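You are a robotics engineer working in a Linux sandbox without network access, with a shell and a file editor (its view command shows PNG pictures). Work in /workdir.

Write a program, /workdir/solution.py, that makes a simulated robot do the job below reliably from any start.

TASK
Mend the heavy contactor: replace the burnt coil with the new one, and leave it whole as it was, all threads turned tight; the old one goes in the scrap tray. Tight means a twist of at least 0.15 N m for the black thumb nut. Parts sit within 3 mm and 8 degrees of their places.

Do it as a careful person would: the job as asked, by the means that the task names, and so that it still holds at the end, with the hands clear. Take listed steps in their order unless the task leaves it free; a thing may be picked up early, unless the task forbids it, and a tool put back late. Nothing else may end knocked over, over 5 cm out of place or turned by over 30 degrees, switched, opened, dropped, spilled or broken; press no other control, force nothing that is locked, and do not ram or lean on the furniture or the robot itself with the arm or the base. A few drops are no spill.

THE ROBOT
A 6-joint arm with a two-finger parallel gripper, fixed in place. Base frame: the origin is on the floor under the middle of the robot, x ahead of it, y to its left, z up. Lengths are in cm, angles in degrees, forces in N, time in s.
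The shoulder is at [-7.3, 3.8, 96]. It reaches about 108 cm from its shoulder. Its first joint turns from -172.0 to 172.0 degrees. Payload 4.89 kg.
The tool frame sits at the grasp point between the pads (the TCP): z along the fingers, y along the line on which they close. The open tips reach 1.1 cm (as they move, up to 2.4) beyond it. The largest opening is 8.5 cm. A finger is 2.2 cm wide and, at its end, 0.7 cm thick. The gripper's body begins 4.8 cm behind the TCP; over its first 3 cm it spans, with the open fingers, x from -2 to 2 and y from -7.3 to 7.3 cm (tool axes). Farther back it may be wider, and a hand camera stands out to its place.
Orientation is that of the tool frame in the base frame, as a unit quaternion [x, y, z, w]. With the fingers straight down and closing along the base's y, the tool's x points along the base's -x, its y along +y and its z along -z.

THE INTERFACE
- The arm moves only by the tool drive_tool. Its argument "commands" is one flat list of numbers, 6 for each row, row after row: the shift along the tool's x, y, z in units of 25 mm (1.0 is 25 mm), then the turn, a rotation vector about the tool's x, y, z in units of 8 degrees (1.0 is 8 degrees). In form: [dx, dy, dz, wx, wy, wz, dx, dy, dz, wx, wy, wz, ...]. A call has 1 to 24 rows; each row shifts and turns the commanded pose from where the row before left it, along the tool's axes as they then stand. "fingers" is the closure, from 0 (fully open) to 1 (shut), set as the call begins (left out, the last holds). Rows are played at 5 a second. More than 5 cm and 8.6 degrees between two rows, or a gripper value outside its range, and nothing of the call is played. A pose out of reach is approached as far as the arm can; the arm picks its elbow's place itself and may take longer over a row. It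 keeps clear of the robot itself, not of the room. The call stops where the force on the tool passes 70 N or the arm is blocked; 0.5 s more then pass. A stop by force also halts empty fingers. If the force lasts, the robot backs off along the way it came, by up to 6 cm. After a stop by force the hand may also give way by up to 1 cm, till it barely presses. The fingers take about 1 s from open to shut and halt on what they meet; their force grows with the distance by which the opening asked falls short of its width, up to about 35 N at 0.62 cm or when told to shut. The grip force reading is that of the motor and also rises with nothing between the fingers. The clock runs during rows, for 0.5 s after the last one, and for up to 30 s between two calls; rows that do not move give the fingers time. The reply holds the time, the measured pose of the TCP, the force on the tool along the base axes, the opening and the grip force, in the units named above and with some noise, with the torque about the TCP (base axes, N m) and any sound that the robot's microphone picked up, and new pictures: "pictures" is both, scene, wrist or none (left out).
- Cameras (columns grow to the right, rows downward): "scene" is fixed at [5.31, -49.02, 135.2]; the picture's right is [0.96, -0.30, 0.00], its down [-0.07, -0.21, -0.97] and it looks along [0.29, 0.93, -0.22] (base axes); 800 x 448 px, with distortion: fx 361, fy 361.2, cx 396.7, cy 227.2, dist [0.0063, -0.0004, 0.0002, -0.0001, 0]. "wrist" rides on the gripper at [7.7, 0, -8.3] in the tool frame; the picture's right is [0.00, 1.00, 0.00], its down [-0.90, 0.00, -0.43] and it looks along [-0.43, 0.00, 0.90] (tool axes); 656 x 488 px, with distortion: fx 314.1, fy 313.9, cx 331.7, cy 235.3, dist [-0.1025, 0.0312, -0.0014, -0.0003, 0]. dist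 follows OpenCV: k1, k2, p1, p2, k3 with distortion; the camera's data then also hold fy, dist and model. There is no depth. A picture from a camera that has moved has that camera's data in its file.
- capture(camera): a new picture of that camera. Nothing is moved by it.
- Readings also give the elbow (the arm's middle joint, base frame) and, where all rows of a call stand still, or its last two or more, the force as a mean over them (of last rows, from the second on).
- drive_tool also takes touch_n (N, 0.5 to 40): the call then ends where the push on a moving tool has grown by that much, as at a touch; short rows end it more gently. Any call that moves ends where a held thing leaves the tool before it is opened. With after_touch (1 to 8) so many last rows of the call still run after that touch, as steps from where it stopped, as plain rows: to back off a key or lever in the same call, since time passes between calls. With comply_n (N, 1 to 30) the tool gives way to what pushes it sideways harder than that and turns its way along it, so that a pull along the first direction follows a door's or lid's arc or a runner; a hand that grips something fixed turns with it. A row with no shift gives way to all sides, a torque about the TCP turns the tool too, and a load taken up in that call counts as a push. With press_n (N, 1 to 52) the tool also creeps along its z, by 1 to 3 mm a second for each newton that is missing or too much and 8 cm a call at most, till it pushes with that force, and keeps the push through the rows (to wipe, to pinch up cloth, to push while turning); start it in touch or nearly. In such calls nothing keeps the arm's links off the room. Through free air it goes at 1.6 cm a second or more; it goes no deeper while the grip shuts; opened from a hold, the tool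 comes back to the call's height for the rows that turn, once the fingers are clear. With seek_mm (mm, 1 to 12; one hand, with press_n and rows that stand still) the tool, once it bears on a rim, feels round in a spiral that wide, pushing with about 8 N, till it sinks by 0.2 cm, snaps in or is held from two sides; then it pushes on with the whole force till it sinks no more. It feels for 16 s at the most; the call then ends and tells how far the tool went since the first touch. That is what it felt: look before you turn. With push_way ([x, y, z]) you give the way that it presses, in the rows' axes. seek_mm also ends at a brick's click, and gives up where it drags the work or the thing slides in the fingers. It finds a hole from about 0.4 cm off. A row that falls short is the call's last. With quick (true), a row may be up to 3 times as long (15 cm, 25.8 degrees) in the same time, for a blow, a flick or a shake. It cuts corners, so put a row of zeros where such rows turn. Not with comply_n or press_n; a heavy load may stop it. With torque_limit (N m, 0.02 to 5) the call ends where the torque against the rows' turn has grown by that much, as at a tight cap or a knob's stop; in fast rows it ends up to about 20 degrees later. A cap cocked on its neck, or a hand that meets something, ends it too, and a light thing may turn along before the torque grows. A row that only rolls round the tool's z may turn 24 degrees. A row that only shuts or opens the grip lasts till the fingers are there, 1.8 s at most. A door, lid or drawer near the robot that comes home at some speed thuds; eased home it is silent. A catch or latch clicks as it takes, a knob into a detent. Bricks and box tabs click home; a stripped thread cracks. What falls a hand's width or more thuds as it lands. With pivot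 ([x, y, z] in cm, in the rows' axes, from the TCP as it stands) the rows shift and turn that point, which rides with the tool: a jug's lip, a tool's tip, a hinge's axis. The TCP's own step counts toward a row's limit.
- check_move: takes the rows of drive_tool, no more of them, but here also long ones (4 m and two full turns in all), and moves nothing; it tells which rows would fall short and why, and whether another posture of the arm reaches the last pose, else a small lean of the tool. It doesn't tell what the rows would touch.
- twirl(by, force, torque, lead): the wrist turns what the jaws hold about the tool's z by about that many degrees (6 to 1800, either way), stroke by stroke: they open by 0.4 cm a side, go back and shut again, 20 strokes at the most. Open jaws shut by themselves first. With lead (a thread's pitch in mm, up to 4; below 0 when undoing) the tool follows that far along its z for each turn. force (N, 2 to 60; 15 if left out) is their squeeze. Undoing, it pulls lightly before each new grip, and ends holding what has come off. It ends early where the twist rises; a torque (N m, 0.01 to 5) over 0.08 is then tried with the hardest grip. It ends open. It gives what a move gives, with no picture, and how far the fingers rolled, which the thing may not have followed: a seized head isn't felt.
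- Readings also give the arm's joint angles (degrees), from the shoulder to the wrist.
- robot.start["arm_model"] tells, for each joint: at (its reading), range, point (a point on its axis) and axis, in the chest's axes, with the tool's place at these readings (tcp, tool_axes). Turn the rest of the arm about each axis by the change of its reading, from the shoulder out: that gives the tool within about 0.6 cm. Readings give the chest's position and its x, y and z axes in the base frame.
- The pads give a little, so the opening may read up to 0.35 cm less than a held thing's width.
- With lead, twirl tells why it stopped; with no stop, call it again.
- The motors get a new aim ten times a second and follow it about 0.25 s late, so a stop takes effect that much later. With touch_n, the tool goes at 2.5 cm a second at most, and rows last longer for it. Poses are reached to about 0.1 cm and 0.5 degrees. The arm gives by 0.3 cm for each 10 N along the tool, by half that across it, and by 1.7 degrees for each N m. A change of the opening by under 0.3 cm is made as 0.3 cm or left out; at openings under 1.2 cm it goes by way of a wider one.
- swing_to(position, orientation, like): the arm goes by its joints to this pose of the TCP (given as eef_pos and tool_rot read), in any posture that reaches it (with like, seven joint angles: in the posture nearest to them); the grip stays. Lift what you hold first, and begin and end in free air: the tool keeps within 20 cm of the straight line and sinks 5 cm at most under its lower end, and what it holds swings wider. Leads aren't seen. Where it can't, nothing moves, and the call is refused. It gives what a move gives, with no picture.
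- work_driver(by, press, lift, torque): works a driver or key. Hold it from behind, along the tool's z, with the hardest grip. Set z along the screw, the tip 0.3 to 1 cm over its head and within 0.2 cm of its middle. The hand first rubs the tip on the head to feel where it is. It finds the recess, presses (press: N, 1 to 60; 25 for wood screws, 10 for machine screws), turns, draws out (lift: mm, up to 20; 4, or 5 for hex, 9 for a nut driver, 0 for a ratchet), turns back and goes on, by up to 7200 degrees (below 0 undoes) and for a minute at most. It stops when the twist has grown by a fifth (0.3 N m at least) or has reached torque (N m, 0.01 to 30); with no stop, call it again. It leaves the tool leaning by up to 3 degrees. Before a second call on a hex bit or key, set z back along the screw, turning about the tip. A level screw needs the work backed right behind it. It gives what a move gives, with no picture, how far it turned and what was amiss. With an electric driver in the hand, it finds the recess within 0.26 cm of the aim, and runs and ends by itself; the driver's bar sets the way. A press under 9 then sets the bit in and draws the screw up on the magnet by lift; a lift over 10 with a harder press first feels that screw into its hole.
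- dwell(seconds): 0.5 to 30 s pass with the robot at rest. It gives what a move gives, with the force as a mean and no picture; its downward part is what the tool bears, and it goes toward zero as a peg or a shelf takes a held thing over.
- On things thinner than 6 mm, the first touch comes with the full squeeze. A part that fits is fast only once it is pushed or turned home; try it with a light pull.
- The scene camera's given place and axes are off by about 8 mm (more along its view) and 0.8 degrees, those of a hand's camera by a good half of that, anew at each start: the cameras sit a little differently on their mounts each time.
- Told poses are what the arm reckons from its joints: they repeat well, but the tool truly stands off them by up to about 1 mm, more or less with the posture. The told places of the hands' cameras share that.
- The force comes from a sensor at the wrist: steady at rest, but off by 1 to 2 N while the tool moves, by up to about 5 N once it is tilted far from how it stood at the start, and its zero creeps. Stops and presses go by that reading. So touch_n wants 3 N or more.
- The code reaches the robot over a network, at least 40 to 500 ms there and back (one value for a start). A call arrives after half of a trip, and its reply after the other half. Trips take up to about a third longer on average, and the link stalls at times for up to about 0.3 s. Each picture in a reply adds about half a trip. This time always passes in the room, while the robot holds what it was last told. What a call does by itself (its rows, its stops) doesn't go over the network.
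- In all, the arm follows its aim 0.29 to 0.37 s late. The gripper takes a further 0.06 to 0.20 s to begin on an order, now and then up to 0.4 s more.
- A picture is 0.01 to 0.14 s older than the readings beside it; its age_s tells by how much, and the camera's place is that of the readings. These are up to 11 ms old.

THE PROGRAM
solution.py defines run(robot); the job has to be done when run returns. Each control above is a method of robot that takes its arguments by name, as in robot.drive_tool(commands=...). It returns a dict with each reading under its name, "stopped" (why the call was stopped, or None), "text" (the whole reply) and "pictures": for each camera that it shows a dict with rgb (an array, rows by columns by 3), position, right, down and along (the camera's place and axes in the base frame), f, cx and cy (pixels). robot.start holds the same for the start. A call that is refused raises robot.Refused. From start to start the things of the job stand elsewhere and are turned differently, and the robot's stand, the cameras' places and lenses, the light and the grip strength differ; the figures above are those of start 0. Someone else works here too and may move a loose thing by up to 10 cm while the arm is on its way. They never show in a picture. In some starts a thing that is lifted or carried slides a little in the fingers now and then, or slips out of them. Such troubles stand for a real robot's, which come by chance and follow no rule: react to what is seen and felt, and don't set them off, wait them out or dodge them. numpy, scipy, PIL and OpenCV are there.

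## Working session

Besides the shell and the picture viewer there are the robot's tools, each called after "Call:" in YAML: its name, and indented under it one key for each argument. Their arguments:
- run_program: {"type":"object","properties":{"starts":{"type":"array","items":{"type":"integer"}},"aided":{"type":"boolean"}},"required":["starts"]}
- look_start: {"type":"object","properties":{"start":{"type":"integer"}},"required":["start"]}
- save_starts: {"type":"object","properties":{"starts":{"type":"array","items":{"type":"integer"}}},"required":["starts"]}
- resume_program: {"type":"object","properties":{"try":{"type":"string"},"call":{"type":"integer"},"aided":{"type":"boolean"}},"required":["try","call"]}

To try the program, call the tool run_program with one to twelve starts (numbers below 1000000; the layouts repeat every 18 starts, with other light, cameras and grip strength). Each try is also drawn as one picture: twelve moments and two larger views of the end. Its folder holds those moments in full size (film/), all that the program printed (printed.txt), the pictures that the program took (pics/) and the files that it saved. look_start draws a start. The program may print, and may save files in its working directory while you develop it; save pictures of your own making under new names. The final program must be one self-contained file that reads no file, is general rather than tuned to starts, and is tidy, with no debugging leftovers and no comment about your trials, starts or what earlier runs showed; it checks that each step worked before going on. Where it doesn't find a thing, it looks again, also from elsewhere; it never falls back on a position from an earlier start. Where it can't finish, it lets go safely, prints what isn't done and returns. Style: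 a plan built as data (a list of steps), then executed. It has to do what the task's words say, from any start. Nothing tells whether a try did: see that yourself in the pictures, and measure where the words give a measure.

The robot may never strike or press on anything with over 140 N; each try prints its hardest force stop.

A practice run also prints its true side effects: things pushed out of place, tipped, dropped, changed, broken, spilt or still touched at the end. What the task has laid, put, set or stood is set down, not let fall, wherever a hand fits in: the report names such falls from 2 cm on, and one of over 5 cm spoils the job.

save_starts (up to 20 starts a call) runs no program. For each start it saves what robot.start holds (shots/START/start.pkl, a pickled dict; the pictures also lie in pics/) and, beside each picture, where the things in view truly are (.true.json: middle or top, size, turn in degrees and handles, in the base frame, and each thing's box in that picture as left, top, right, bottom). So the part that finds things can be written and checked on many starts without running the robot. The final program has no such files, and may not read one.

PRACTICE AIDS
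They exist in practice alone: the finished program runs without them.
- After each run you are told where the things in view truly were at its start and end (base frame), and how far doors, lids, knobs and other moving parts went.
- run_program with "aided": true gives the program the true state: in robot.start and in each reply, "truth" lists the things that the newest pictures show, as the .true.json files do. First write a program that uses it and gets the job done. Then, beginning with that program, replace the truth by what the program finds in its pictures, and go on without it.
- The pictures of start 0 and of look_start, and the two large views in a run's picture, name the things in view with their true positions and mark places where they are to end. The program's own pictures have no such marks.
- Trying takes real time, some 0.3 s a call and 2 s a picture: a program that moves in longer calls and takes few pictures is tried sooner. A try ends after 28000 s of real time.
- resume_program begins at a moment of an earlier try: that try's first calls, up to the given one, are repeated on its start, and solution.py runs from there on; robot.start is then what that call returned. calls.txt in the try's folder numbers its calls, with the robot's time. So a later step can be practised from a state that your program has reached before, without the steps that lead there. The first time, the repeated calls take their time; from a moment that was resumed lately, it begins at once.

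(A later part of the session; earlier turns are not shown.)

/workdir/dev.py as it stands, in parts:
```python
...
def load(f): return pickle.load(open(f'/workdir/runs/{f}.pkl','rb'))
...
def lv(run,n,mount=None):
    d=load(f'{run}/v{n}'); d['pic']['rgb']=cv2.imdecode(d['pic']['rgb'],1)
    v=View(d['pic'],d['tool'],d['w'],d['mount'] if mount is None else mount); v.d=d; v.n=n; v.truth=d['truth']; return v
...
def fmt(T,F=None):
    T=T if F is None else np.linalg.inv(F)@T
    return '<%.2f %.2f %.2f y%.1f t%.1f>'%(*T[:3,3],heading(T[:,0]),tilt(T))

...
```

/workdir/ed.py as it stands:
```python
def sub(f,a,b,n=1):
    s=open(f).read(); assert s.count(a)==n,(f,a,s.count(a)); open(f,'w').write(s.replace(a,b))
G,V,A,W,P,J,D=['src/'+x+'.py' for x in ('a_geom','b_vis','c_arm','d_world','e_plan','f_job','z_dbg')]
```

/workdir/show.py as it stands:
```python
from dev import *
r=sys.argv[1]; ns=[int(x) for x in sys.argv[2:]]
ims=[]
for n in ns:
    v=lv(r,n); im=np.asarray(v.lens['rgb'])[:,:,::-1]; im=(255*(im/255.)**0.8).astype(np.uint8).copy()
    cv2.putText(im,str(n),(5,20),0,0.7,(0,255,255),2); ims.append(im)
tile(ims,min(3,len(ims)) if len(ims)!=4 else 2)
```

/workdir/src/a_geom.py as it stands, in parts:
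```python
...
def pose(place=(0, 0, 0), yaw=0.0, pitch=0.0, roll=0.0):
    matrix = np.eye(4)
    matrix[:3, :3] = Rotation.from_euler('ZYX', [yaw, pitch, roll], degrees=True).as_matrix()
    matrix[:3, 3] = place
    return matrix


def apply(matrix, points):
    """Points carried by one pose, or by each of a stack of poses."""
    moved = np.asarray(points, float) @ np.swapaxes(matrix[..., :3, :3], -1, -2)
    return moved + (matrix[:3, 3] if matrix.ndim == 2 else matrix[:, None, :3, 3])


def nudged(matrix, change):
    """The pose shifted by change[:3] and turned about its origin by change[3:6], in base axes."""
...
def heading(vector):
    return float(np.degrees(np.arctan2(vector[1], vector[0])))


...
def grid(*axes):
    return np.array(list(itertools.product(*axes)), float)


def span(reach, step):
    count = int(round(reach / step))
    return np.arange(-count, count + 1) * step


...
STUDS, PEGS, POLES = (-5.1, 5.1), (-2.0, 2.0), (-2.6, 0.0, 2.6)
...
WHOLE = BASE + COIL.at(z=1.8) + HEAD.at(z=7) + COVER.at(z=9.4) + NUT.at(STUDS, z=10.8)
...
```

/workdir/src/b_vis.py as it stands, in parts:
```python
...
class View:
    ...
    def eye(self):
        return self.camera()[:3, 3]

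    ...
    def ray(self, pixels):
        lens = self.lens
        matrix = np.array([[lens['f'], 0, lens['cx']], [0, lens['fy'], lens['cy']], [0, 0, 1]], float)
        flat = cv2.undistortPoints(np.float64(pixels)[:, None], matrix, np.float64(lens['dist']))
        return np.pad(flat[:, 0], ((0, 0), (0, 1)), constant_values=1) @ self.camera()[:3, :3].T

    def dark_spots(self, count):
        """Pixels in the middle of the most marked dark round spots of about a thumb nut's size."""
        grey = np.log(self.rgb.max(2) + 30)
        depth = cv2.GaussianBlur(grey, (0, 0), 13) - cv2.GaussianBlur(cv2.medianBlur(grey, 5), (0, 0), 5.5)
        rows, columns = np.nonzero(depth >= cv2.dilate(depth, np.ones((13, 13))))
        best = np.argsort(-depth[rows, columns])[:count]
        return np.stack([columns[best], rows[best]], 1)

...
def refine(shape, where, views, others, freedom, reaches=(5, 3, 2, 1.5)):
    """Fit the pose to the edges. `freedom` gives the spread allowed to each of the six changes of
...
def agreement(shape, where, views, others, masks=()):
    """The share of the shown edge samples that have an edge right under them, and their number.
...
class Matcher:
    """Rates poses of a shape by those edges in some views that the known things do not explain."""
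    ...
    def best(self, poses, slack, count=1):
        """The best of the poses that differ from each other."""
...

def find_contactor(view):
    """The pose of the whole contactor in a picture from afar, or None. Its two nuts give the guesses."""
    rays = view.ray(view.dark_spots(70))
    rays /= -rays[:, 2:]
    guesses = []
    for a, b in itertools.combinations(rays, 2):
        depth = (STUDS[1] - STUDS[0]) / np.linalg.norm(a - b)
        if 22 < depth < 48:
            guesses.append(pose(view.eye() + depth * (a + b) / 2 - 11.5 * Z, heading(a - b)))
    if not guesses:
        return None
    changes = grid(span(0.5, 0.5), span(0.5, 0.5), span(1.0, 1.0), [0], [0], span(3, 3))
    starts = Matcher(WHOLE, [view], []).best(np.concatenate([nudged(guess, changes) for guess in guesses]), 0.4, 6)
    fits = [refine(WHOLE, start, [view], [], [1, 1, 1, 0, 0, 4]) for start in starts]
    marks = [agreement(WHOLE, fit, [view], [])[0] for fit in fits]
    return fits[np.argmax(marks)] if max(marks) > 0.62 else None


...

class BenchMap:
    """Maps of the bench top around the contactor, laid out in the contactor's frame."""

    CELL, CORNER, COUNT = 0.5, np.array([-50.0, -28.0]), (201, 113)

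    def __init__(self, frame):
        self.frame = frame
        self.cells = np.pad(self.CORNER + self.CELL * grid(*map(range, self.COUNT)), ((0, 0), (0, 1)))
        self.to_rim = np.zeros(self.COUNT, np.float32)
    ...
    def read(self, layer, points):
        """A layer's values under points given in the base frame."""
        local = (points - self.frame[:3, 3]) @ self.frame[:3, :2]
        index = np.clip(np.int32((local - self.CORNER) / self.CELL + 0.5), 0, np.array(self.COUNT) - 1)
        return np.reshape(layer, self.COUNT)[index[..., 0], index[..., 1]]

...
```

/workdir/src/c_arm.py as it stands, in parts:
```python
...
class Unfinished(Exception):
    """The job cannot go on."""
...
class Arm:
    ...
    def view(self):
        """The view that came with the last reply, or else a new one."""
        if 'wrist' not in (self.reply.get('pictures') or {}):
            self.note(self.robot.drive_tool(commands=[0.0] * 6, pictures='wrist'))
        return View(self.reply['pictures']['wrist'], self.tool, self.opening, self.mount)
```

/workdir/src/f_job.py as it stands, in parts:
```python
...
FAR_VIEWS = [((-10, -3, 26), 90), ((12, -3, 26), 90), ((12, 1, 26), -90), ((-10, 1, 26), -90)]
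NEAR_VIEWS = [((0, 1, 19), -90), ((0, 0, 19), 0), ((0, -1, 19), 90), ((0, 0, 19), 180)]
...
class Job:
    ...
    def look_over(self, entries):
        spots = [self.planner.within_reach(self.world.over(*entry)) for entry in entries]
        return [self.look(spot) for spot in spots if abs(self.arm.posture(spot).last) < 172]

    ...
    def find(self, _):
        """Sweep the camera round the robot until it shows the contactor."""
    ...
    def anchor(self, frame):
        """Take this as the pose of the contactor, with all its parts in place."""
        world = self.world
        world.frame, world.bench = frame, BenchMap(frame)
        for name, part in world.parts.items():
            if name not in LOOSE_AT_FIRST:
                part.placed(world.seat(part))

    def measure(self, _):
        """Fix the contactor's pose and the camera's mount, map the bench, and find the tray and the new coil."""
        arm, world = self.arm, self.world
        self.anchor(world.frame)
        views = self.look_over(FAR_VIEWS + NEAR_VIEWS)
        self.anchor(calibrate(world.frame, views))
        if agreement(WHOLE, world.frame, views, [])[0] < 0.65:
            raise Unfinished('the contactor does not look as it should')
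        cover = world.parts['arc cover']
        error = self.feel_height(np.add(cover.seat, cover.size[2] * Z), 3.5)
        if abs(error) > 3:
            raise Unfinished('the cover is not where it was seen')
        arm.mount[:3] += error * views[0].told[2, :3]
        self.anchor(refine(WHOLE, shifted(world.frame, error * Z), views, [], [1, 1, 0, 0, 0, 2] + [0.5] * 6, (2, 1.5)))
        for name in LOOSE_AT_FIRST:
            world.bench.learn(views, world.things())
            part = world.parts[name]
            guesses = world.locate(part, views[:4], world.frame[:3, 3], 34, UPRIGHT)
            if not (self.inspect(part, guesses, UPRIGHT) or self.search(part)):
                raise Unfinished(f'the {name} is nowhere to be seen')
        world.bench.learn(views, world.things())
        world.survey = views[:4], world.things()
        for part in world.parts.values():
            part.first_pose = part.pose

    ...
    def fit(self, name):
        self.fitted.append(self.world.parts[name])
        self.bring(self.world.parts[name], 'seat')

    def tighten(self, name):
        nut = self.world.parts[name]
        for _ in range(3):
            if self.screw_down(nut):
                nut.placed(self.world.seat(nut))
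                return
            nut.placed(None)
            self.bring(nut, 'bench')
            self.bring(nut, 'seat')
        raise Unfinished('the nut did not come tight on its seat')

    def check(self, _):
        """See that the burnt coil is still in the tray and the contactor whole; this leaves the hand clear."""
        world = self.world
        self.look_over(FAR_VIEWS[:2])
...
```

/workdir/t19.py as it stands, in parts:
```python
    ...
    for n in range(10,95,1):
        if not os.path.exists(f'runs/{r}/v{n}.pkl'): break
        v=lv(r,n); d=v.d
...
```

View /workdir/v.png

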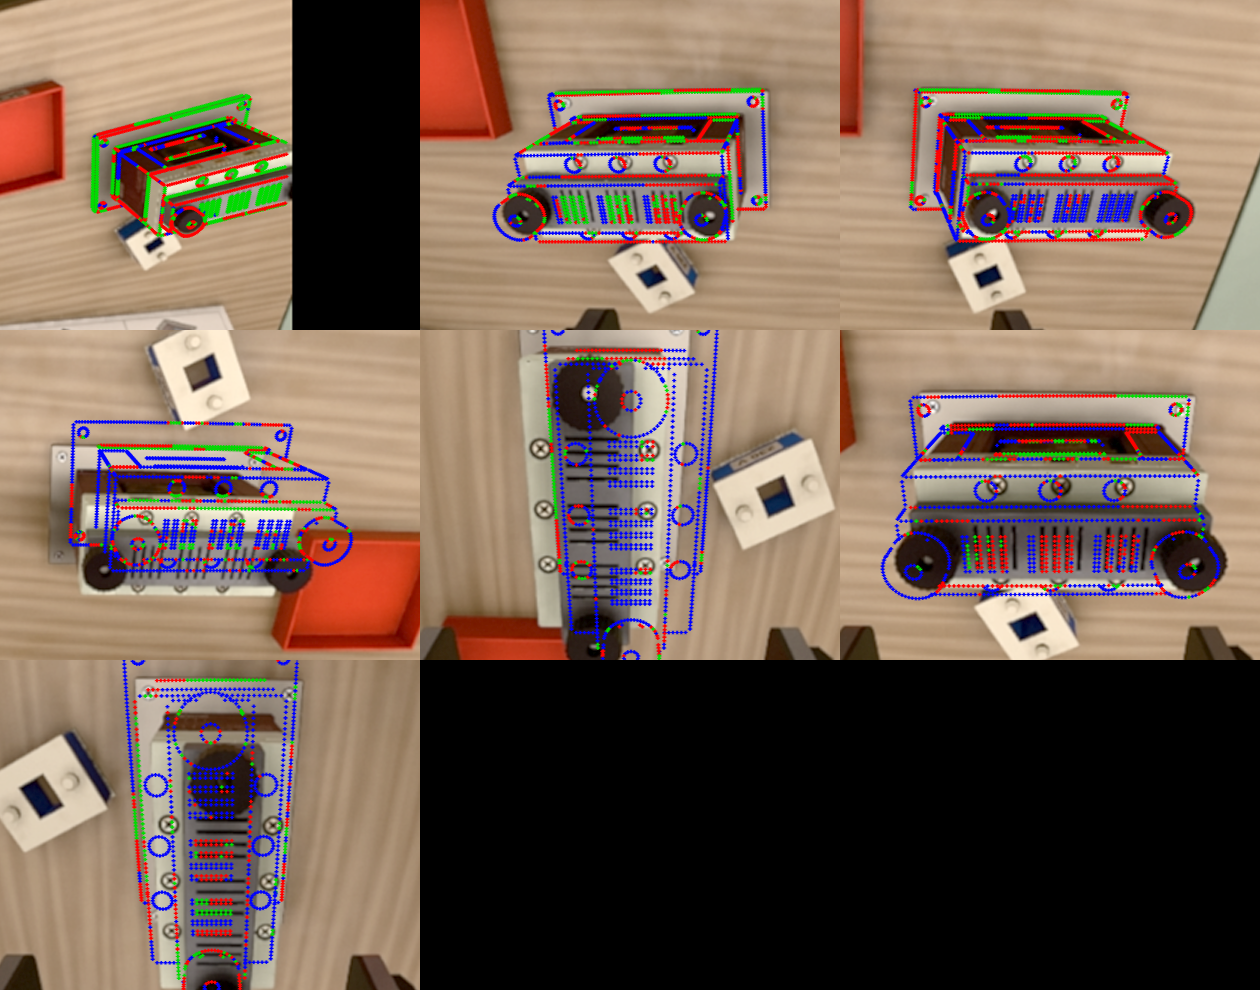

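```bash
cd /workdir && python3 - <<'EOF'
from ed import *
s=open(V).read()
a=s.index("def find_contactor(view):"); b=s.index("class BenchMap:")
new='''def fit_contactor(view, poses, slack, count):
    """The whole contactor's pose in one view, from the few best of the poses; None if none of them fits."""
    starts = Matcher(WHOLE, [view], []).best(poses, slack, count)
    fits = [refine(WHOLE, start, [view], [], [1, 1, 1, 0, 0, 4]) for start in starts]
    marks = [agreement(WHOLE, fit, [view], [])[0] for fit in fits]
    return fits[np.argmax(marks)] if max(marks) > 0.62 else None


def find_contactor(view):
    """The pose of the whole contactor in a picture from afar, or None. Its two nuts give the guesses."""
    rays = view.ray(view.dark_spots(70))
    rays /= -rays[:, 2:]
    guesses = []
    for a, b in itertools.combinations(rays, 2):
        depth = (STUDS[1] - STUDS[0]) / np.linalg.norm(a - b)
        if 22 < depth < 48:
            guesses.append(pose(view.eye() + depth * (a + b) / 2 - 11.5 * Z, heading(a - b)))
    if not guesses:
        return None
    changes = grid(span(0.5, 0.5), span(0.5, 0.5), span(1.0, 1.0), [0], [0], span(3, 3))
    return fit_contactor(view, np.concatenate([nudged(guess, changes) for guess in guesses]), 0.4, 6)


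def calibrate(rough, views):
    """The contactor's pose from views of it from all sides, or None. This also sets the camera's mount."""
    poses = nudged(rough, grid(span(4.5, 0.3), span(4.5, 0.3), span(3, 1), [0], [0], [0]))
    fits = [(view, fit_contactor(view, poses, 0.3, 3)) for view in views]
    fits = [(view, fit) for view, fit in fits if fit is not None]
    if len(fits) < 4:
        return None
    system = np.vstack([np.hstack([np.eye(3), -view.told[:3, :3]]) for view, _ in fits] + [0.05 * np.eye(6)[3:]])
    solved = np.linalg.lstsq(system, np.concatenate([fit[:3, 3] for _, fit in fits] + [np.zeros(3)]), rcond=None)[0]
    views[0].mount[:3] += solved[3:]
    where = pose(solved[:3], heading(sum(fit[:3, 0] for _, fit in fits)))
    where = refine(WHOLE, where, views, [], [1, 1, 0, 0, 0, 2] + [0.5] * 6, (6, 4, 3, 2, 1.5))
    return where if agreement(WHOLE, where, views, [])[0] > 0.65 else None


'''
open(V,'w').write(s[:a]+new+s[b:])
EOF
cat > t40.py <<'EOF'
from dev import *
import re,os
rs=sorted(os.path.basename(p) for pat in sys.argv[1:] for p in glob.glob('runs/'+pat))
for r in rs:
    m=np.zeros(6); V=[]; n=0; F0=None; first=None
    while os.path.exists(f'runs/{r}/v{n}.pkl'):
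        v=lv(r,n,m); n+=1
        if v.d['frame'] is None: first=v; continue
        if F0 is None: F0=v.d['frame']
        if not np.allclose(F0,v.d['frame']): break
        V.append(v)
    F1=v.d['frame']
    poses = nudged(F0, grid(span(4.5, 0.3), span(4.5, 0.3), span(3, 1), [0], [0], [0]))
    fits=[fit_contactor(v,poses,.3,3) for v in V]
    marks=[0 if f is None else agreement(WHOLE,f,[v],[])[0] for f,v in zip(fits,V)]
    off=max(np.abs(f-F0)[:3,3].max() for f in fits if f is not None)
    t=time.time(); F=calibrate(F0,V); t=time.time()-t
    print(r[4:],len(V),'min mark %.2f'%min(marks),'max off %.1f'%off,None if F is None else (fmt(F,F1),'%.2f'%agreement(WHOLE,F,V,[])[0]),m[:3].round(1),'%.0fs'%t,flush=True)
EOF
(timeout 560 python3 t40.py '020_*' '018_start40[0-4]' > o1.txt & timeout 560 python3 t40.py '019_*' '015_start30[0-3]' > o2.txt; wait); cat o1.txt o2.txt
```

```text
start400 8 min mark 0.81 max off 0.4 ('<-0.00 0.00 0.00 y0.0 t0.0>', '0.85') [ 0.1 -0.3 -0. ] 8s
start401 8 min mark 0.79 max off 0.7 ('<-0.00 -0.00 -0.00 y0.0 t0.0>', '0.82') [ 0.3 -0.  -0. ] 8s
start402 6 min mark 0.83 max off 1.0 ('<0.00 0.00 -0.00 y-0.0 t0.0>', '0.86') [-0.3 -0.5 -0.5] 6s
start403 8 min mark 0.84 max off 1.0 ('<0.00 -0.00 -0.00 y0.0 t0.0>', '0.88') [-0.   0.4  0. ] 8s
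start404 8 min mark 0.83 max off 0.6 ('<-0.00 -0.00 -0.01 y-0.0 t0.0>', '0.86') [0.2 0.2 0.1] 9s
start600 6 min mark 0.80 max off 2.3 ('<-0.95 -0.93 -0.20 y-0.8 t0.0>', '0.82') [ 0.5 -0.6 -0.4] 6s
start601 8 min mark 0.85 max off 1.6 ('<0.00 -0.00 -0.01 y0.0 t0.0>', '0.89') [ 0.6 -0.2 -0.1] 8s
start602 8 min mark 0.83 max off 0.7 ('<-0.00 0.00 0.00 y-0.0 t0.0>', '0.87') [-0.   0.1 -0.1] 8s
start603 8 min mark 0.78 max off 0.5 ('<0.00 0.00 -0.01 y-0.0 t0.0>', '0.87') [-0.2  0.5  0.1] 8s
start604 7 min mark 0.88 max off 0.3 ('<0.00 0.00 -0.01 y-0.0 t0.0>', '0.90') [0.2 0.1 0. ] 7s
start605 8 min mark 0.86 max off 1.0 ('<0.00 -0.00 0.00 y-0.0 t0.0>', '0.89') [-0.2  0.5  0.2] 7s
start606 7 min mark 0.77 max off 0.7 ('<-0.00 0.00 0.00 y-0.0 t0.0>', '0.80') [0.1 0.2 0.1] 6s
start607 7 min mark 0.82 max off 1.7 ('<-0.00 -0.00 -0.01 y-0.0 t0.0>', '0.87') [-0.4  0.7  0.3] 8s
start608 7 min mark 0.81 max off 1.2 ('<0.00 -0.00 0.01 y-0.0 t0.0>', '0.86') [0.3 0.2 0.1] 7s
start609 8 min mark 0.82 max off 1.1 ('<-0.00 -0.00 0.01 y-0.0 t0.0>', '0.87') [-0.   0.4 -0.1] 6s
start300 7 min mark 0.83 max off 1.0 ('<0.00 -0.00 -0.00 y0.0 t0.0>', '0.85') [-0.1 -0.4 -0.2] 6s
start301 7 min mark 0.83 max off 1.3 ('<-0.00 0.00 -0.00 y-0.0 t0.0>', '0.87') [ 0.3 -0.4 -0.3] 6s
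start302 7 min mark 0.85 max off 2.5 ('<0.00 -0.00 0.91 y0.0 t0.0>', '0.89') [ 0.3 -0.6 -0.4] 6s
start303 8 min mark 0.84 max off 0.4 ('<0.00 -0.00 -0.00 y-0.0 t0.0>', '0.86') [ 0.4 -0.   0. ] 8s
start500 7 min mark 0.81 max off 0.9 ('<0.00 -0.00 0.00 y-0.0 t0.0>', '0.87') [ 0.  -0.1 -0. ] 6s
start501 8 min mark 0.74 max off 0.4 ('<-0.00 -0.00 -0.00 y0.0 t0.0>', '0.81') [ 0.2 -0.1 -0.1] 8s
start502 8 min mark 0.87 max off 0.5 ('<-0.00 -0.00 0.01 y0.0 t0.0>', '0.89') [-0.1 -0.2 -0.2] 8s
start503 7 min mark 0.87 max off 1.3 ('<0.00 -0.00 0.00 y-0.0 t0.0>', '0.89') [0.3 0.5 0.4] 6s
start504 7 min mark 0.00 max off 1.3 ('<0.00 -0.00 0.02 y-0.0 t0.0>', '0.87') [-0.8 -0.1 -0.2] 6s
start505 6 min mark 0.83 max off 0.3 ('<0.00 0.00 0.00 y-0.0 t0.0>', '0.86') [ 0.1 -0.  -0. ] 6s
start506 6 min mark 0.82 max off 0.7 ('<-0.00 -0.00 0.00 y-0.0 t0.0>', '0.85') [-0.2  0.  -0. ] 5s
start507 8 min mark 0.85 max off 0.5 ('<0.00 0.00 -0.00 y0.0 t0.0>', '0.88') [0.1 0.4 0.1] 8s
start508 8 min mark 0.85 max off 0.3 ('<0.00 -0.00 -0.00 y-0.0 t0.0>', '0.88') [ 0.1 -0.1  0.1] 8s
start509 8 min mark 0.79 max off 1.1 ('<-0.00 -0.00 -0.01 y0.0 t0.0>', '0.85') [-0.2 -0.3 -0.2] 7s
start510 6 min mark 0.81 max off 0.6 ('<-0.00 0.00 0.01 y0.0 t0.0>', '0.86') [ 0.2 -0.4 -0.3] 5s
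start511 8 min mark 0.82 max off 1.5 ('<0.00 0.00 0.01 y0.0 t0.0>', '0.88') [ 0.4  0.1 -0.3] 6s
```

```bash
cd /workdir && python3 - <<'EOF'
from ed import *
sub(J,'''        self.anchor(world.frame)
        views = self.look_over(FAR_VIEWS + NEAR_VIEWS)
        self.anchor(calibrate(world.frame, views))
        if agreement(WHOLE, world.frame, views, [])[0] < 0.65:
            raise Unfinished('the contactor does not look as it should')
        cover''','''        for _ in range(3):
            self.anchor(world.frame)
            views = self.look_over(FAR_VIEWS + NEAR_VIEWS)
            frame = calibrate(world.frame, views)
            if frame is not None:
                break
            arm.mount[:] = 0
            self.find(subject)
        else:
            raise Unfinished('the contactor does not look as it should')
        self.anchor(frame)
        cover''')
sub(J,"def measure(self, _):","def measure(self, subject):")
EOF
awk '$1>1150' runs/020_start603/log.txt | cut -c1-200 | head -50; grep -E "TEST|search|heard" runs/020_start601/log.txt | cut -c1-150
```

```text
 1154.2      twirl 900.0 6 <5.08 -0.07 13.38 y90 t179> w 3.64
 1177.5    ! call 198 the twist at the wrist rose to the torque asked for <5.12 0.00 13.31 y179 t179> w 3.64
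 1177.5      twirl 82.0 3 <5.12 0.00 13.31 y179 t179> w 3.64
 1188.3    feel_height [ 5.1  0.  12.2] 2.00 = 0.01 
 1188.3    screw_down right nut = True 
 1188.3 >> fit left nut
 1188.3    shift left nut <-10.97 -7.98 0.00 y0 t0> seat call 203
 1188.3    choose_grasp left nut seat = Grasp(<-10.97 -7.98 2.64 y180 t180> w2.4 o4.0 -> <-5.10 -0.00 11.40 y0 t0> seat) 
 1192.4    fit_level left nut <-10.97 -7.98 0.00 y0 t0> v83 = [<-10.98 -8.10 0.00 y0 t0> 1.00] 
 1196.7    fit_level left nut <-10.98 -8.10 0.00 y0 t0> v84 = [<-11.01 -8.13 0.00 y0 t0> 0.89] 
 1199.4    pick left nut = True 
 1203.9    ! heard thud
 1203.9    ! TEST DROP left nut <-5.14 0.02 13.38 y0 t0>
 1203.9    carry <-5.10 -0.00 11.40 y0 t0> = False 
 1203.9 >> put_aside
 1207.6 >> search left nut
 1215.0    locate left nut [v85 v86] = [] (7.5s)
 1215.0    inspect left nut = False 
 1238.9    locate left nut [v87 v88 v89 v90] = [] (26.0s)
 1238.9    inspect left nut = False 
 1281.0    locate left nut [v91 v92 v93 v94] = [[<-13.22 -18.13 1.11 y-125 t90> 0.57] [<-13.29 16.67 1.11 y-59 t90> 0.46]] (25.0s)
 1317.1    locate left nut [v95 v96] = [[<-11.51 -18.50 1.14 y-180 t90> 0.45] [<-14.52 -18.49 1.14 y0 t90> 0.44]] (2.9s)
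 1331.7    locate left nut [v97 v98] = [] (2.7s)
 1331.7    inspect left nut = False (6.4s)
 1339.2    locate left nut [v99] = [] (5.6s)
 1339.2    inspect left nut = False 
 1357.9    locate left nut [v100 v101] = [[<41.95 7.61 1.28 y85 t68> 0.74] [<31.74 8.20 1.11 y-90 t90> 0.56]] (12.5s)
 1381.2    locate left nut [v102 v103] = [[<42.01 7.66 0.99 y95 t71> 0.47] [<42.06 7.68 0.89 y84 t68> 0.41]] (2.6s)
 1393.8    locate left nut [v104 v105] = [[<33.66 7.56 1.27 y90 t95> 0.66] [<33.68 8.21 1.16 y-88 t94> 0.64]] (3.0s)
 1393.8    inspect left nut = True (6.2s)
 1393.8    search left nut = True (90.9s)
 1393.8    shift left nut <33.66 7.56 1.27 y90 t95> seat call 236
 1393.8    choose_grasp left nut seat = Grasp(<31.29 7.59 2.70 y179 t148> w2.4 o4.0 -> <19.00 11.00 0.00 y45 t0> bench) (1.2s)
 1404.2    fit_level left nut <33.66 7.56 1.27 y90 t95> v106 = [<33.30 7.62 1.27 y93 t95> 0.37] 
 1404.2    pick left nut = False 
 1404.2 >> search left nut
 1415.5    locate left nut [v107 v108] = [[<44.56 15.24 1.13 y-178 t90> 0.57] [<44.49 15.22 1.12 y2 t90> 0.57]] (5.8s)
 1432.0    locate left nut [v109 v110] = [[<33.64 7.62 1.03 y89 t78> 0.68] [<33.77 7.63 1.12 y91 t90> 0.61]] (2.7s)
 1432.0    inspect left nut = True (3.0s)
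 1432.0    search left nut = True (9.1s)
 1432.0    shift left nut <33.64 7.62 1.03 y89 t78> seat call 243
 1432.0    choose_grasp left nut seat = Grasp(<33.14 7.62 2.67 y180 t172> w2.4 o4.0 -> <19.70 11.03 1.12 y92 t90> bench) (2.0s)
 1442.4    fit_level left nut <33.64 7.62 1.03 y89 t78> v111 = [<33.63 7.54 1.03 y88 t78> 0.32] 
 1442.4    pick left nut = False 
 1442.4 >> search left nut
 1452.9    locate left nut [v112 v113] = [[<39.32 15.48 1.13 y174 t90> 0.54] [<41.51 15.34 1.12 y19 t90> 0.52]] (5.8s)
 1467.5    locate left nut [v114 v115] = [[<36.69 15.03 1.11 y171 t90> 0.51] [<40.98 14.82 1.11 y175 t90> 0.49]] (3.2s)
 1480.7    locate left nut [v116 v117] = [[<41.07 16.63 1.12 y-1 t90> 0.48] [<33.60 7.60 1.12 y88 t90> 0.47]] (3.0s)
 1480.7    inspect left nut = False (6.8s)
 1502.7    locate left nut [v118 v119 v120 v121] = [] (23.9s)
  510.8    ! heard thud
  510.8    ! TEST DROP right nut <9.19 0.00 11.91 y80 t1>
  514.2 >> search right nut
  539.3    search right nut = True (11.6s)
  694.0    ! heard thud
  694.0    ! TEST DROP right spring <2.01 -4.84 8.32 y0 t0>
  695.7    ! heard thud, thud
  697.5 >> search right spring
  817.1    search right spring = False (47.5s)
```

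```bash
cd /workdir && cat > t41.py <<'EOF'
from dev import *
r='020_start603'
n=len(glob.glob(f'runs/{r}/v*.pkl'))
for i in range(n-34,n):
    d=load(f'{r}/v{i}'); F=d['frame']
    t=d['truth'] or []
    if isinstance(t,dict): t=sum(t.values(),[]) if all(isinstance(x,list) for x in t.values()) else [t]
    nuts={tuple(np.round(apply(np.linalg.inv(F),x['middle']),1)) for x in t if isinstance(x,dict) and 'nut' in x.get('name','') and 'middle' in x}
    print(i,round(d['time']),fmt(d['tool'],F),[tuple(map(float,x)) for x in nuts])
EOF
python3 t41.py
```

```text
99 1339 <-30.02 -3.07 26.02 y-90.0 t179.6> []
100 1350 <32.06 -3.03 25.97 y-89.9 t179.7> []
101 1358 <32.04 -0.97 26.01 y90.0 t179.9> []
102 1376 <39.81 4.89 15.53 y-135.3 t179.8> []
103 1381 <38.94 6.97 15.50 y90.2 t179.9> []
104 1386 <32.48 8.28 15.54 y90.4 t179.8> []
105 1394 <32.47 4.29 15.54 y-90.1 t180.0> []
106 1404 <28.38 7.66 7.33 y179.1 t147.9> []
107 1410 <29.63 7.55 23.03 y179.9 t179.9> []
108 1416 <36.45 4.72 23.02 y-45.2 t179.9> []
109 1424 <39.84 6.14 15.48 y-89.9 t179.9> []
110 1432 <38.14 7.66 15.46 y90.0 t179.8> []
111 1442 <33.90 7.66 8.15 y179.5 t172.0> []
112 1448 <29.61 7.65 23.03 y179.9 t179.7> []
113 1453 <36.41 4.83 22.98 y-45.2 t179.9> []
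114 1462 <36.73 8.55 15.47 y-89.6 t179.9> []
115 1468 <31.95 11.90 15.52 y135.0 t179.9> []
116 1473 <36.28 8.85 15.50 y135.0 t179.9> []
117 1481 <39.13 6.65 15.49 y-45.0 t179.9> []
118 1489 <-10.06 -2.95 25.96 y-90.1 t179.8> []
119 1492 <12.02 -3.04 25.96 y-90.2 t179.9> []
120 1500 <11.98 1.05 25.96 y89.9 t179.8> []
121 1503 <-10.03 1.04 26.05 y89.9 t179.8> []
122 1530 <-0.06 0.99 19.03 y89.9 t179.9> []
123 1534 <-0.04 0.04 18.99 y179.9 t179.8> []
124 1539 <-0.04 -0.93 18.99 y-90.0 t179.6> []
125 1543 <-0.05 -0.01 19.02 y-0.1 t179.8> []
126 1575 <-30.05 -2.89 25.96 y-90.3 t179.8> []
127 1587 <32.04 -3.05 25.99 y-90.3 t179.8> []
128 1595 <32.00 -1.05 25.95 y90.2 t179.9> []
129 1614 <39.88 4.80 15.56 y-135.2 t179.9> []
130 1620 <40.77 5.26 15.52 y90.0 t179.7> []
131 1626 <32.49 8.22 15.53 y90.0 t179.8> []
132 1633 <32.45 4.18 15.47 y-90.1 t179.9> []
```

```bash
cd /workdir && cat > t41.py <<'EOF'
from dev import *
r='020_start603'
for i in (85,86,87,88,89,90,91,92,93,94,99,100,101):
    d=load(f'{r}/v{i}'); F=d['frame']
    t=d['truth']
    if i==85: print(type(t),str(t)[:300])
    s=json.dumps(t,default=str)
    items=t if isinstance(t,list) else [x for v in t.values() for x in (v if isinstance(v,list) else [v])]
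    print(i,fmt(d['tool'],F),[np.round(apply(np.linalg.inv(F),x['middle']),1).tolist() for x in items if 'nut' in str(x) and 'middle' in x])
EOF
python3 t41.py; python3 show.py 020_start603 85 86 87 90 99 104
```

```text
<class 'list'> [{'name': 'new coil', 'centre': [69.1, -15.9, 77.5], 'size': [5.8, 4.6, 3.5], 'yaw': 90.0, 'tilt': 0, 'foot_top_z': [75.8, 79.3]}, {'name': 'terminal head', 'centre': [68.9, -16.1, 82.2], 'size': [12.0, 5.6, 2.4], 'yaw': -90.0, 'tilt': 0, 'foot_top_z': [81.0, 83.4]}, {'name': 'arc cover', 'centre': 
85 <-5.18 0.09 22.99 y-179.8 t179.7> []
86 <-5.15 -3.93 22.97 y-90.2 t179.9> []
87 <-10.02 -2.98 26.03 y-90.2 t179.9> []
88 <12.00 -3.02 26.01 y-90.2 t179.9> []
89 <12.01 1.01 26.00 y89.8 t179.8> []
90 <-10.05 0.97 25.98 y89.9 t179.8> []
91 <-0.02 1.04 19.00 y89.8 t179.8> []
92 <-0.00 -0.03 19.03 y-180.0 t179.8> []
93 <-0.02 -1.02 19.04 y-89.8 t179.9> []
94 <-0.05 -0.02 19.03 y0.2 t179.8> []
99 <-30.02 -3.07 26.02 y-90.0 t179.6> []
100 <32.06 -3.03 25.97 y-89.9 t179.7> []
101 <32.04 -0.97 26.01 y90.0 t179.9> []
```

View /workdir/v.png

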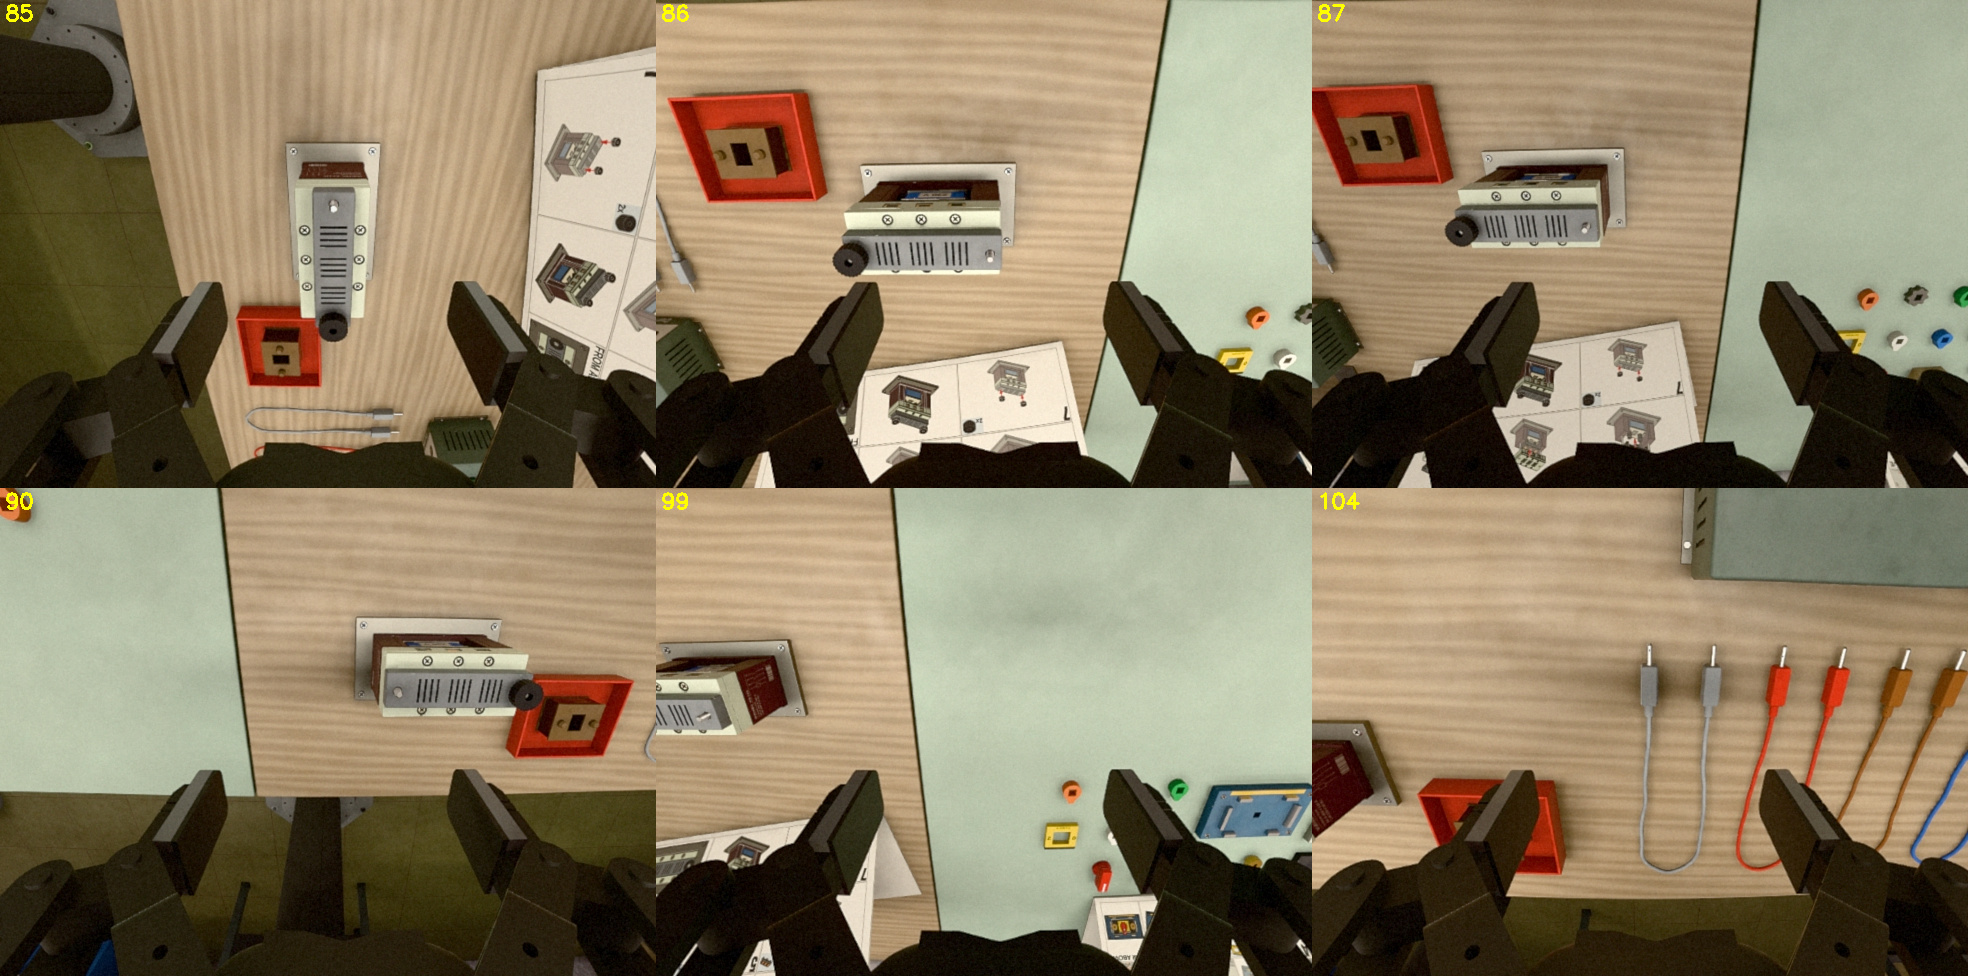

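```bash
cd /workdir && cat > t41.py <<'EOF'
from dev import *
r='020_start603'
for i in range(85,133):
    d=load(f'{r}/v{i}'); F=d['frame']
    n=[np.round(apply(np.linalg.inv(F),x['centre']),1).tolist() for x in d['truth'] if 'nut' in x['name']]
    n=[x for x in n if abs(x[0]-5.1)>.3]
    if n: print(i,fmt(d['tool'],F),n)
print([ (x['name'],np.round(apply(np.linalg.inv(F),x['centre']),1).tolist(),x['size']) for x in load(f'{r}/v86')['truth'] if 'leaf' in x['name']])
EOF
python3 t41.py; ls runs/020_start603/film
```

```text
85 <-5.18 0.09 22.99 y-179.8 t179.7> [[-79.4, 15.5, 1.2]]
86 <-5.15 -3.93 22.97 y-90.2 t179.9> [[-79.4, 15.5, 1.2]]
87 <-10.02 -2.98 26.03 y-90.2 t179.9> [[-79.4, 15.5, 1.2]]
88 <12.00 -3.02 26.01 y-90.2 t179.9> [[-79.4, 15.5, 1.2]]
89 <12.01 1.01 26.00 y89.8 t179.8> [[-79.4, 15.5, 1.2]]
90 <-10.05 0.97 25.98 y89.9 t179.8> [[-79.4, 15.5, 1.2]]
91 <-0.02 1.04 19.00 y89.8 t179.8> [[-79.4, 15.5, 1.2]]
92 <-0.00 -0.03 19.03 y-180.0 t179.8> [[-79.4, 15.5, 1.2]]
93 <-0.02 -1.02 19.04 y-89.8 t179.9> [[-79.4, 15.5, 1.2]]
94 <-0.05 -0.02 19.03 y0.2 t179.8> [[-79.4, 15.5, 1.2]]
95 <-13.74 -17.71 15.51 y0.2 t179.8> [[-79.4, 15.5, 1.2]]
96 <-17.72 -17.79 15.49 y-179.8 t179.7> [[-79.4, 15.5, 1.2]]
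97 <-13.94 16.27 15.50 y-179.8 t179.7> [[-79.4, 15.5, 1.2]]
98 <-9.90 16.31 15.49 y0.0 t179.9> [[-79.4, 15.5, 1.2]]
99 <-30.02 -3.07 26.02 y-90.0 t179.6> [[-79.4, 15.5, 1.2]]
100 <32.06 -3.03 25.97 y-89.9 t179.7> [[-79.4, 15.5, 1.2]]
101 <32.04 -0.97 26.01 y90.0 t179.9> [[-79.4, 15.5, 1.2]]
102 <39.81 4.89 15.53 y-135.3 t179.8> [[-79.4, 15.5, 1.2]]
103 <38.94 6.97 15.50 y90.2 t179.9> [[-79.4, 15.5, 1.2]]
104 <32.48 8.28 15.54 y90.4 t179.8> [[-79.4, 15.5, 1.2]]
105 <32.47 4.29 15.54 y-90.1 t180.0> [[-79.4, 15.5, 1.2]]
106 <28.38 7.66 7.33 y179.1 t147.9> [[-79.4, 15.5, 1.2]]
107 <29.63 7.55 23.03 y179.9 t179.9> [[-79.4, 15.5, 1.2]]
108 <36.45 4.72 23.02 y-45.2 t179.9> [[-79.4, 15.5, 1.2]]
109 <39.84 6.14 15.48 y-89.9 t179.9> [[-79.4, 15.5, 1.2]]
110 <38.14 7.66 15.46 y90.0 t179.8> [[-79.4, 15.5, 1.2]]
111 <33.90 7.66 8.15 y179.5 t172.0> [[-79.4, 15.5, 1.2]]
112 <29.61 7.65 23.03 y179.9 t179.7> [[-79.4, 15.5, 1.2]]
113 <36.41 4.83 22.98 y-45.2 t179.9> [[-79.4, 15.5, 1.2]]
114 <36.73 8.55 15.47 y-89.6 t179.9> [[-79.4, 15.5, 1.2]]
115 <31.95 11.90 15.52 y135.0 t179.9> [[-79.4, 15.5, 1.2]]
116 <36.28 8.85 15.50 y135.0 t179.9> [[-79.4, 15.5, 1.2]]
117 <39.13 6.65 15.49 y-45.0 t179.9> [[-79.4, 15.5, 1.2]]
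118 <-10.06 -2.95 25.96 y-90.1 t179.8> [[-79.4, 15.5, 1.2]]
119 <12.02 -3.04 25.96 y-90.2 t179.9> [[-79.4, 15.5, 1.2]]
120 <11.98 1.05 25.96 y89.9 t179.8> [[-79.4, 15.5, 1.2]]
121 <-10.03 1.04 26.05 y89.9 t179.8> [[-79.4, 15.5, 1.2]]
122 <-0.06 0.99 19.03 y89.9 t179.9> [[-79.4, 15.5, 1.2]]
123 <-0.04 0.04 18.99 y179.9 t179.8> [[-79.4, 15.5, 1.2]]
124 <-0.04 -0.93 18.99 y-90.0 t179.6> [[-79.4, 15.5, 1.2]]
125 <-0.05 -0.01 19.02 y-0.1 t179.8> [[-79.4, 15.5, 1.2]]
126 <-30.05 -2.89 25.96 y-90.3 t179.8> [[-79.4, 15.5, 1.2]]
127 <32.04 -3.05 25.99 y-90.3 t179.8> [[-79.4, 15.5, 1.2]]
128 <32.00 -1.05 25.95 y90.2 t179.9> [[-79.4, 15.5, 1.2]]
129 <39.88 4.80 15.56 y-135.2 t179.9> [[-79.4, 15.5, 1.2]]
130 <40.77 5.26 15.52 y90.0 t179.7> [[-79.4, 15.5, 1.2]]
131 <32.49 8.22 15.53 y90.0 t179.8> [[-79.4, 15.5, 1.2]]
132 <32.45 4.18 15.47 y-90.1 t179.9> [[-79.4, 15.5, 1.2]]
[('contactor leaflet', [3.9, 32.5, 13.3], [42.0, 19.3, 26.5])]
00_0s.png
01_35s.png
02_67s.png
03_107s.png
04_293s.png
05_501s.png
06_594s.png
07_741s.png
08_917s.png
09_1154s.png
10_1350s.png
11_1638s.png
```

```bash
cd /workdir && for i in 602 604 605 606 607 608 609; do echo "== $i"; grep -E 'TEST DROP|left the tool|(pick|set_down|screw_down|search).* = False|choose_slide|= None|feel_down False|Traceback|! call' runs/020_start$i/log.txt | grep -vE 'come off its thread|torque asked' | cut -c1-130; done; grep -h "locate" runs/020_start60[245679]/log.txt runs/020_start608/log.txt | awk '$1>130' | grep -oE '= \[\[<[^>]*> [0-9.]+' | awk '{print $NF}' | sort -n | head -12 | tr '\n' ' '
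```

```text
== 602
  522.6    ! TEST DROP right nut <6.77 -0.03 13.45 y22 t0>
  628.3    ! call 55 it turns too hard, or the strokes slip, at about 0.42 N m <5.10 0.03 14.08 y-135 t180> w 3.64
  695.3    ! TEST DROP arc cover <-0.04 0.02 13.46 y0 t0>
  765.6    ! TEST DROP terminal head <-2.96 10.99 1.81 y-0 t0>
  765.6      feel_down False short 1.81 slide 0.00 xy [-0.03 -0.02] F [-0.1, -0.4, 0.2] w 0.0
  765.6    set_down <-3.00 11.00 0.00 y0 t0> bench = False 
  818.4    ! TEST DROP magnet carrier <13.04 -13.01 2.27 y-0 t0>
  818.4      feel_down False short 2.27 slide 0.00 xy [-0.03 -0.02] F [-0.1, -0.2, 0.5] w 0.0
  818.4    set_down <13.00 -13.00 0.00 y0 t0> bench = False 
  869.7    ! TEST DROP left spring <-2.01 0.02 9.38 y0 t0>
 1312.1    ! TEST DROP left nut <-10.85 -8.00 4.02 y0 t0>
== 604
  302.9    ! TEST DROP left nut <-11.05 4.06 3.06 y0 t0>
  302.9      feel_down False short 3.06 slide 0.00 xy [ 0.08 -0.01] F [0.0, -0.6, 0.0] w 0.0
  302.9    set_down <-11.00 4.00 0.00 y-0 t0> bench = False 
  525.7    ! TEST DROP right nut <6.95 7.03 8.61 y158 t0>
  592.3    ! TEST DROP terminal head <-0.01 -0.06 13.39 y0 t0>
  752.0    ! TEST DROP new coil <-0.03 -0.04 8.46 y180 t0>
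  930.7    choose_grasp left spring seat = None (2.5s)
  930.7    choose_slide left spring = [<-0.92 5.86 3.82 y15 t180> <0.12 9.73 3.82 y15 t180>] 
 1055.1    ! call 210 stopped in row 8: the held thing left the tool <-3.38 6.62 9.81 y-180 t180> w 0.64
 1378.2    ! call 267 stopped in row 9: the held thing left the tool <-5.40 0.12 16.08 y-175 t180> w 1.28
== 605
  317.7    ! TEST DROP left nut <-10.98 -8.04 3.98 y0 t0>
  557.8    ! TEST DROP right nut <7.39 -1.50 13.10 y24 t0>
  738.5    ! TEST DROP magnet carrier <7.98 -10.06 3.99 y0 t0>
  782.2    pick magnet carrier = False 
  834.0    ! TEST DROP left spring <-1.99 0.03 10.13 y0 t0>
  908.0    ! TEST DROP right spring <10.01 -8.11 4.02 y-0 t0>
== 606
  599.0    ! TEST DROP terminal head <-0.02 2.48 13.38 y0 t0>
  674.8    ! TEST DROP magnet carrier <14.97 2.98 5.73 y-0 t0>
  746.5    ! TEST DROP right spring <-1.75 -6.73 4.41 y0 t0>
  947.4    ! TEST DROP right nut <9.96 9.01 3.98 y-0 t0>
 1188.8    ! TEST DROP left nut <-6.58 1.86 13.36 y-0 t0>
== 607
  324.1    ! TEST DROP left nut <-5.43 -6.99 6.06 y74 t1>
  750.7    ! TEST DROP right spring <-6.40 4.93 8.74 y-0 t0>
  859.1    ! call 136 stopped in row 6: the held thing left the tool <-0.05 -0.03 11.06 y0 t180> w 3.67
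 1060.0    ! call 192 stopped in row 5: the held thing left the tool <-2.93 10.49 7.18 y179 t180> w 2.11
 1112.9    ! TEST DROP arc cover <-2.80 10.83 4.09 y-1 t0>
== 608
  599.7    ! TEST DROP magnet carrier <-11.73 -9.72 4.01 y0 t0>
  723.2    ! TEST DROP right spring <8.65 5.64 7.03 y0 t0>
  766.0    pick right spring = False 
  945.7    ! call 165 stopped in row 10: the held thing left the tool <-7.54 -8.00 7.00 y-45 t180> w 3.08
 1045.0    pick terminal head = False 
 1090.5    ! TEST DROP arc cover <7.88 -4.68 10.99 y0 t0>
 1147.1    ! call 216 stopped in row 18: the held thing left the tool <13.13 -8.80 11.30 y-136 t141> w 0.55
 1275.2    ! call 248 stopped in row 17: the held thing left the tool <9.76 -3.97 13.16 y-88 t180> w 1.91
== 609
  525.7    ! TEST DROP arc cover <-2.07 2.03 13.40 y0 t0>
  594.0    ! TEST DROP terminal head <0.04 -10.38 4.03 y-0 t0>
  642.5    ! TEST DROP magnet carrier <-0.05 0.03 13.39 y0 t0>
  715.5    ! TEST DROP left spring <-2.03 -0.05 7.87 y0 t0>
  828.6    ! TEST DROP new coil <0.01 0.00 8.42 y-180 t0>
  951.4      feel_down False short 1.10 slide -0.02 xy [0.05 0.09] F [1.6, 0.7, -3.2] w 5.79
  951.4    set_down <20.00 6.00 0.00 y180 t0> bench = False 
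  957.2      feel_down False short 1.18 slide -0.00 xy [0.05 0.  ] F [1.8, 0.6, -3.2] w 5.79
  957.2    set_down <20.00 6.00 0.00 y180 t0> bench = False 
0.42 0.43 0.46 0.55 0.70 0.73 0.74 0.75 0.75 0.78 0.79 0.80 
```

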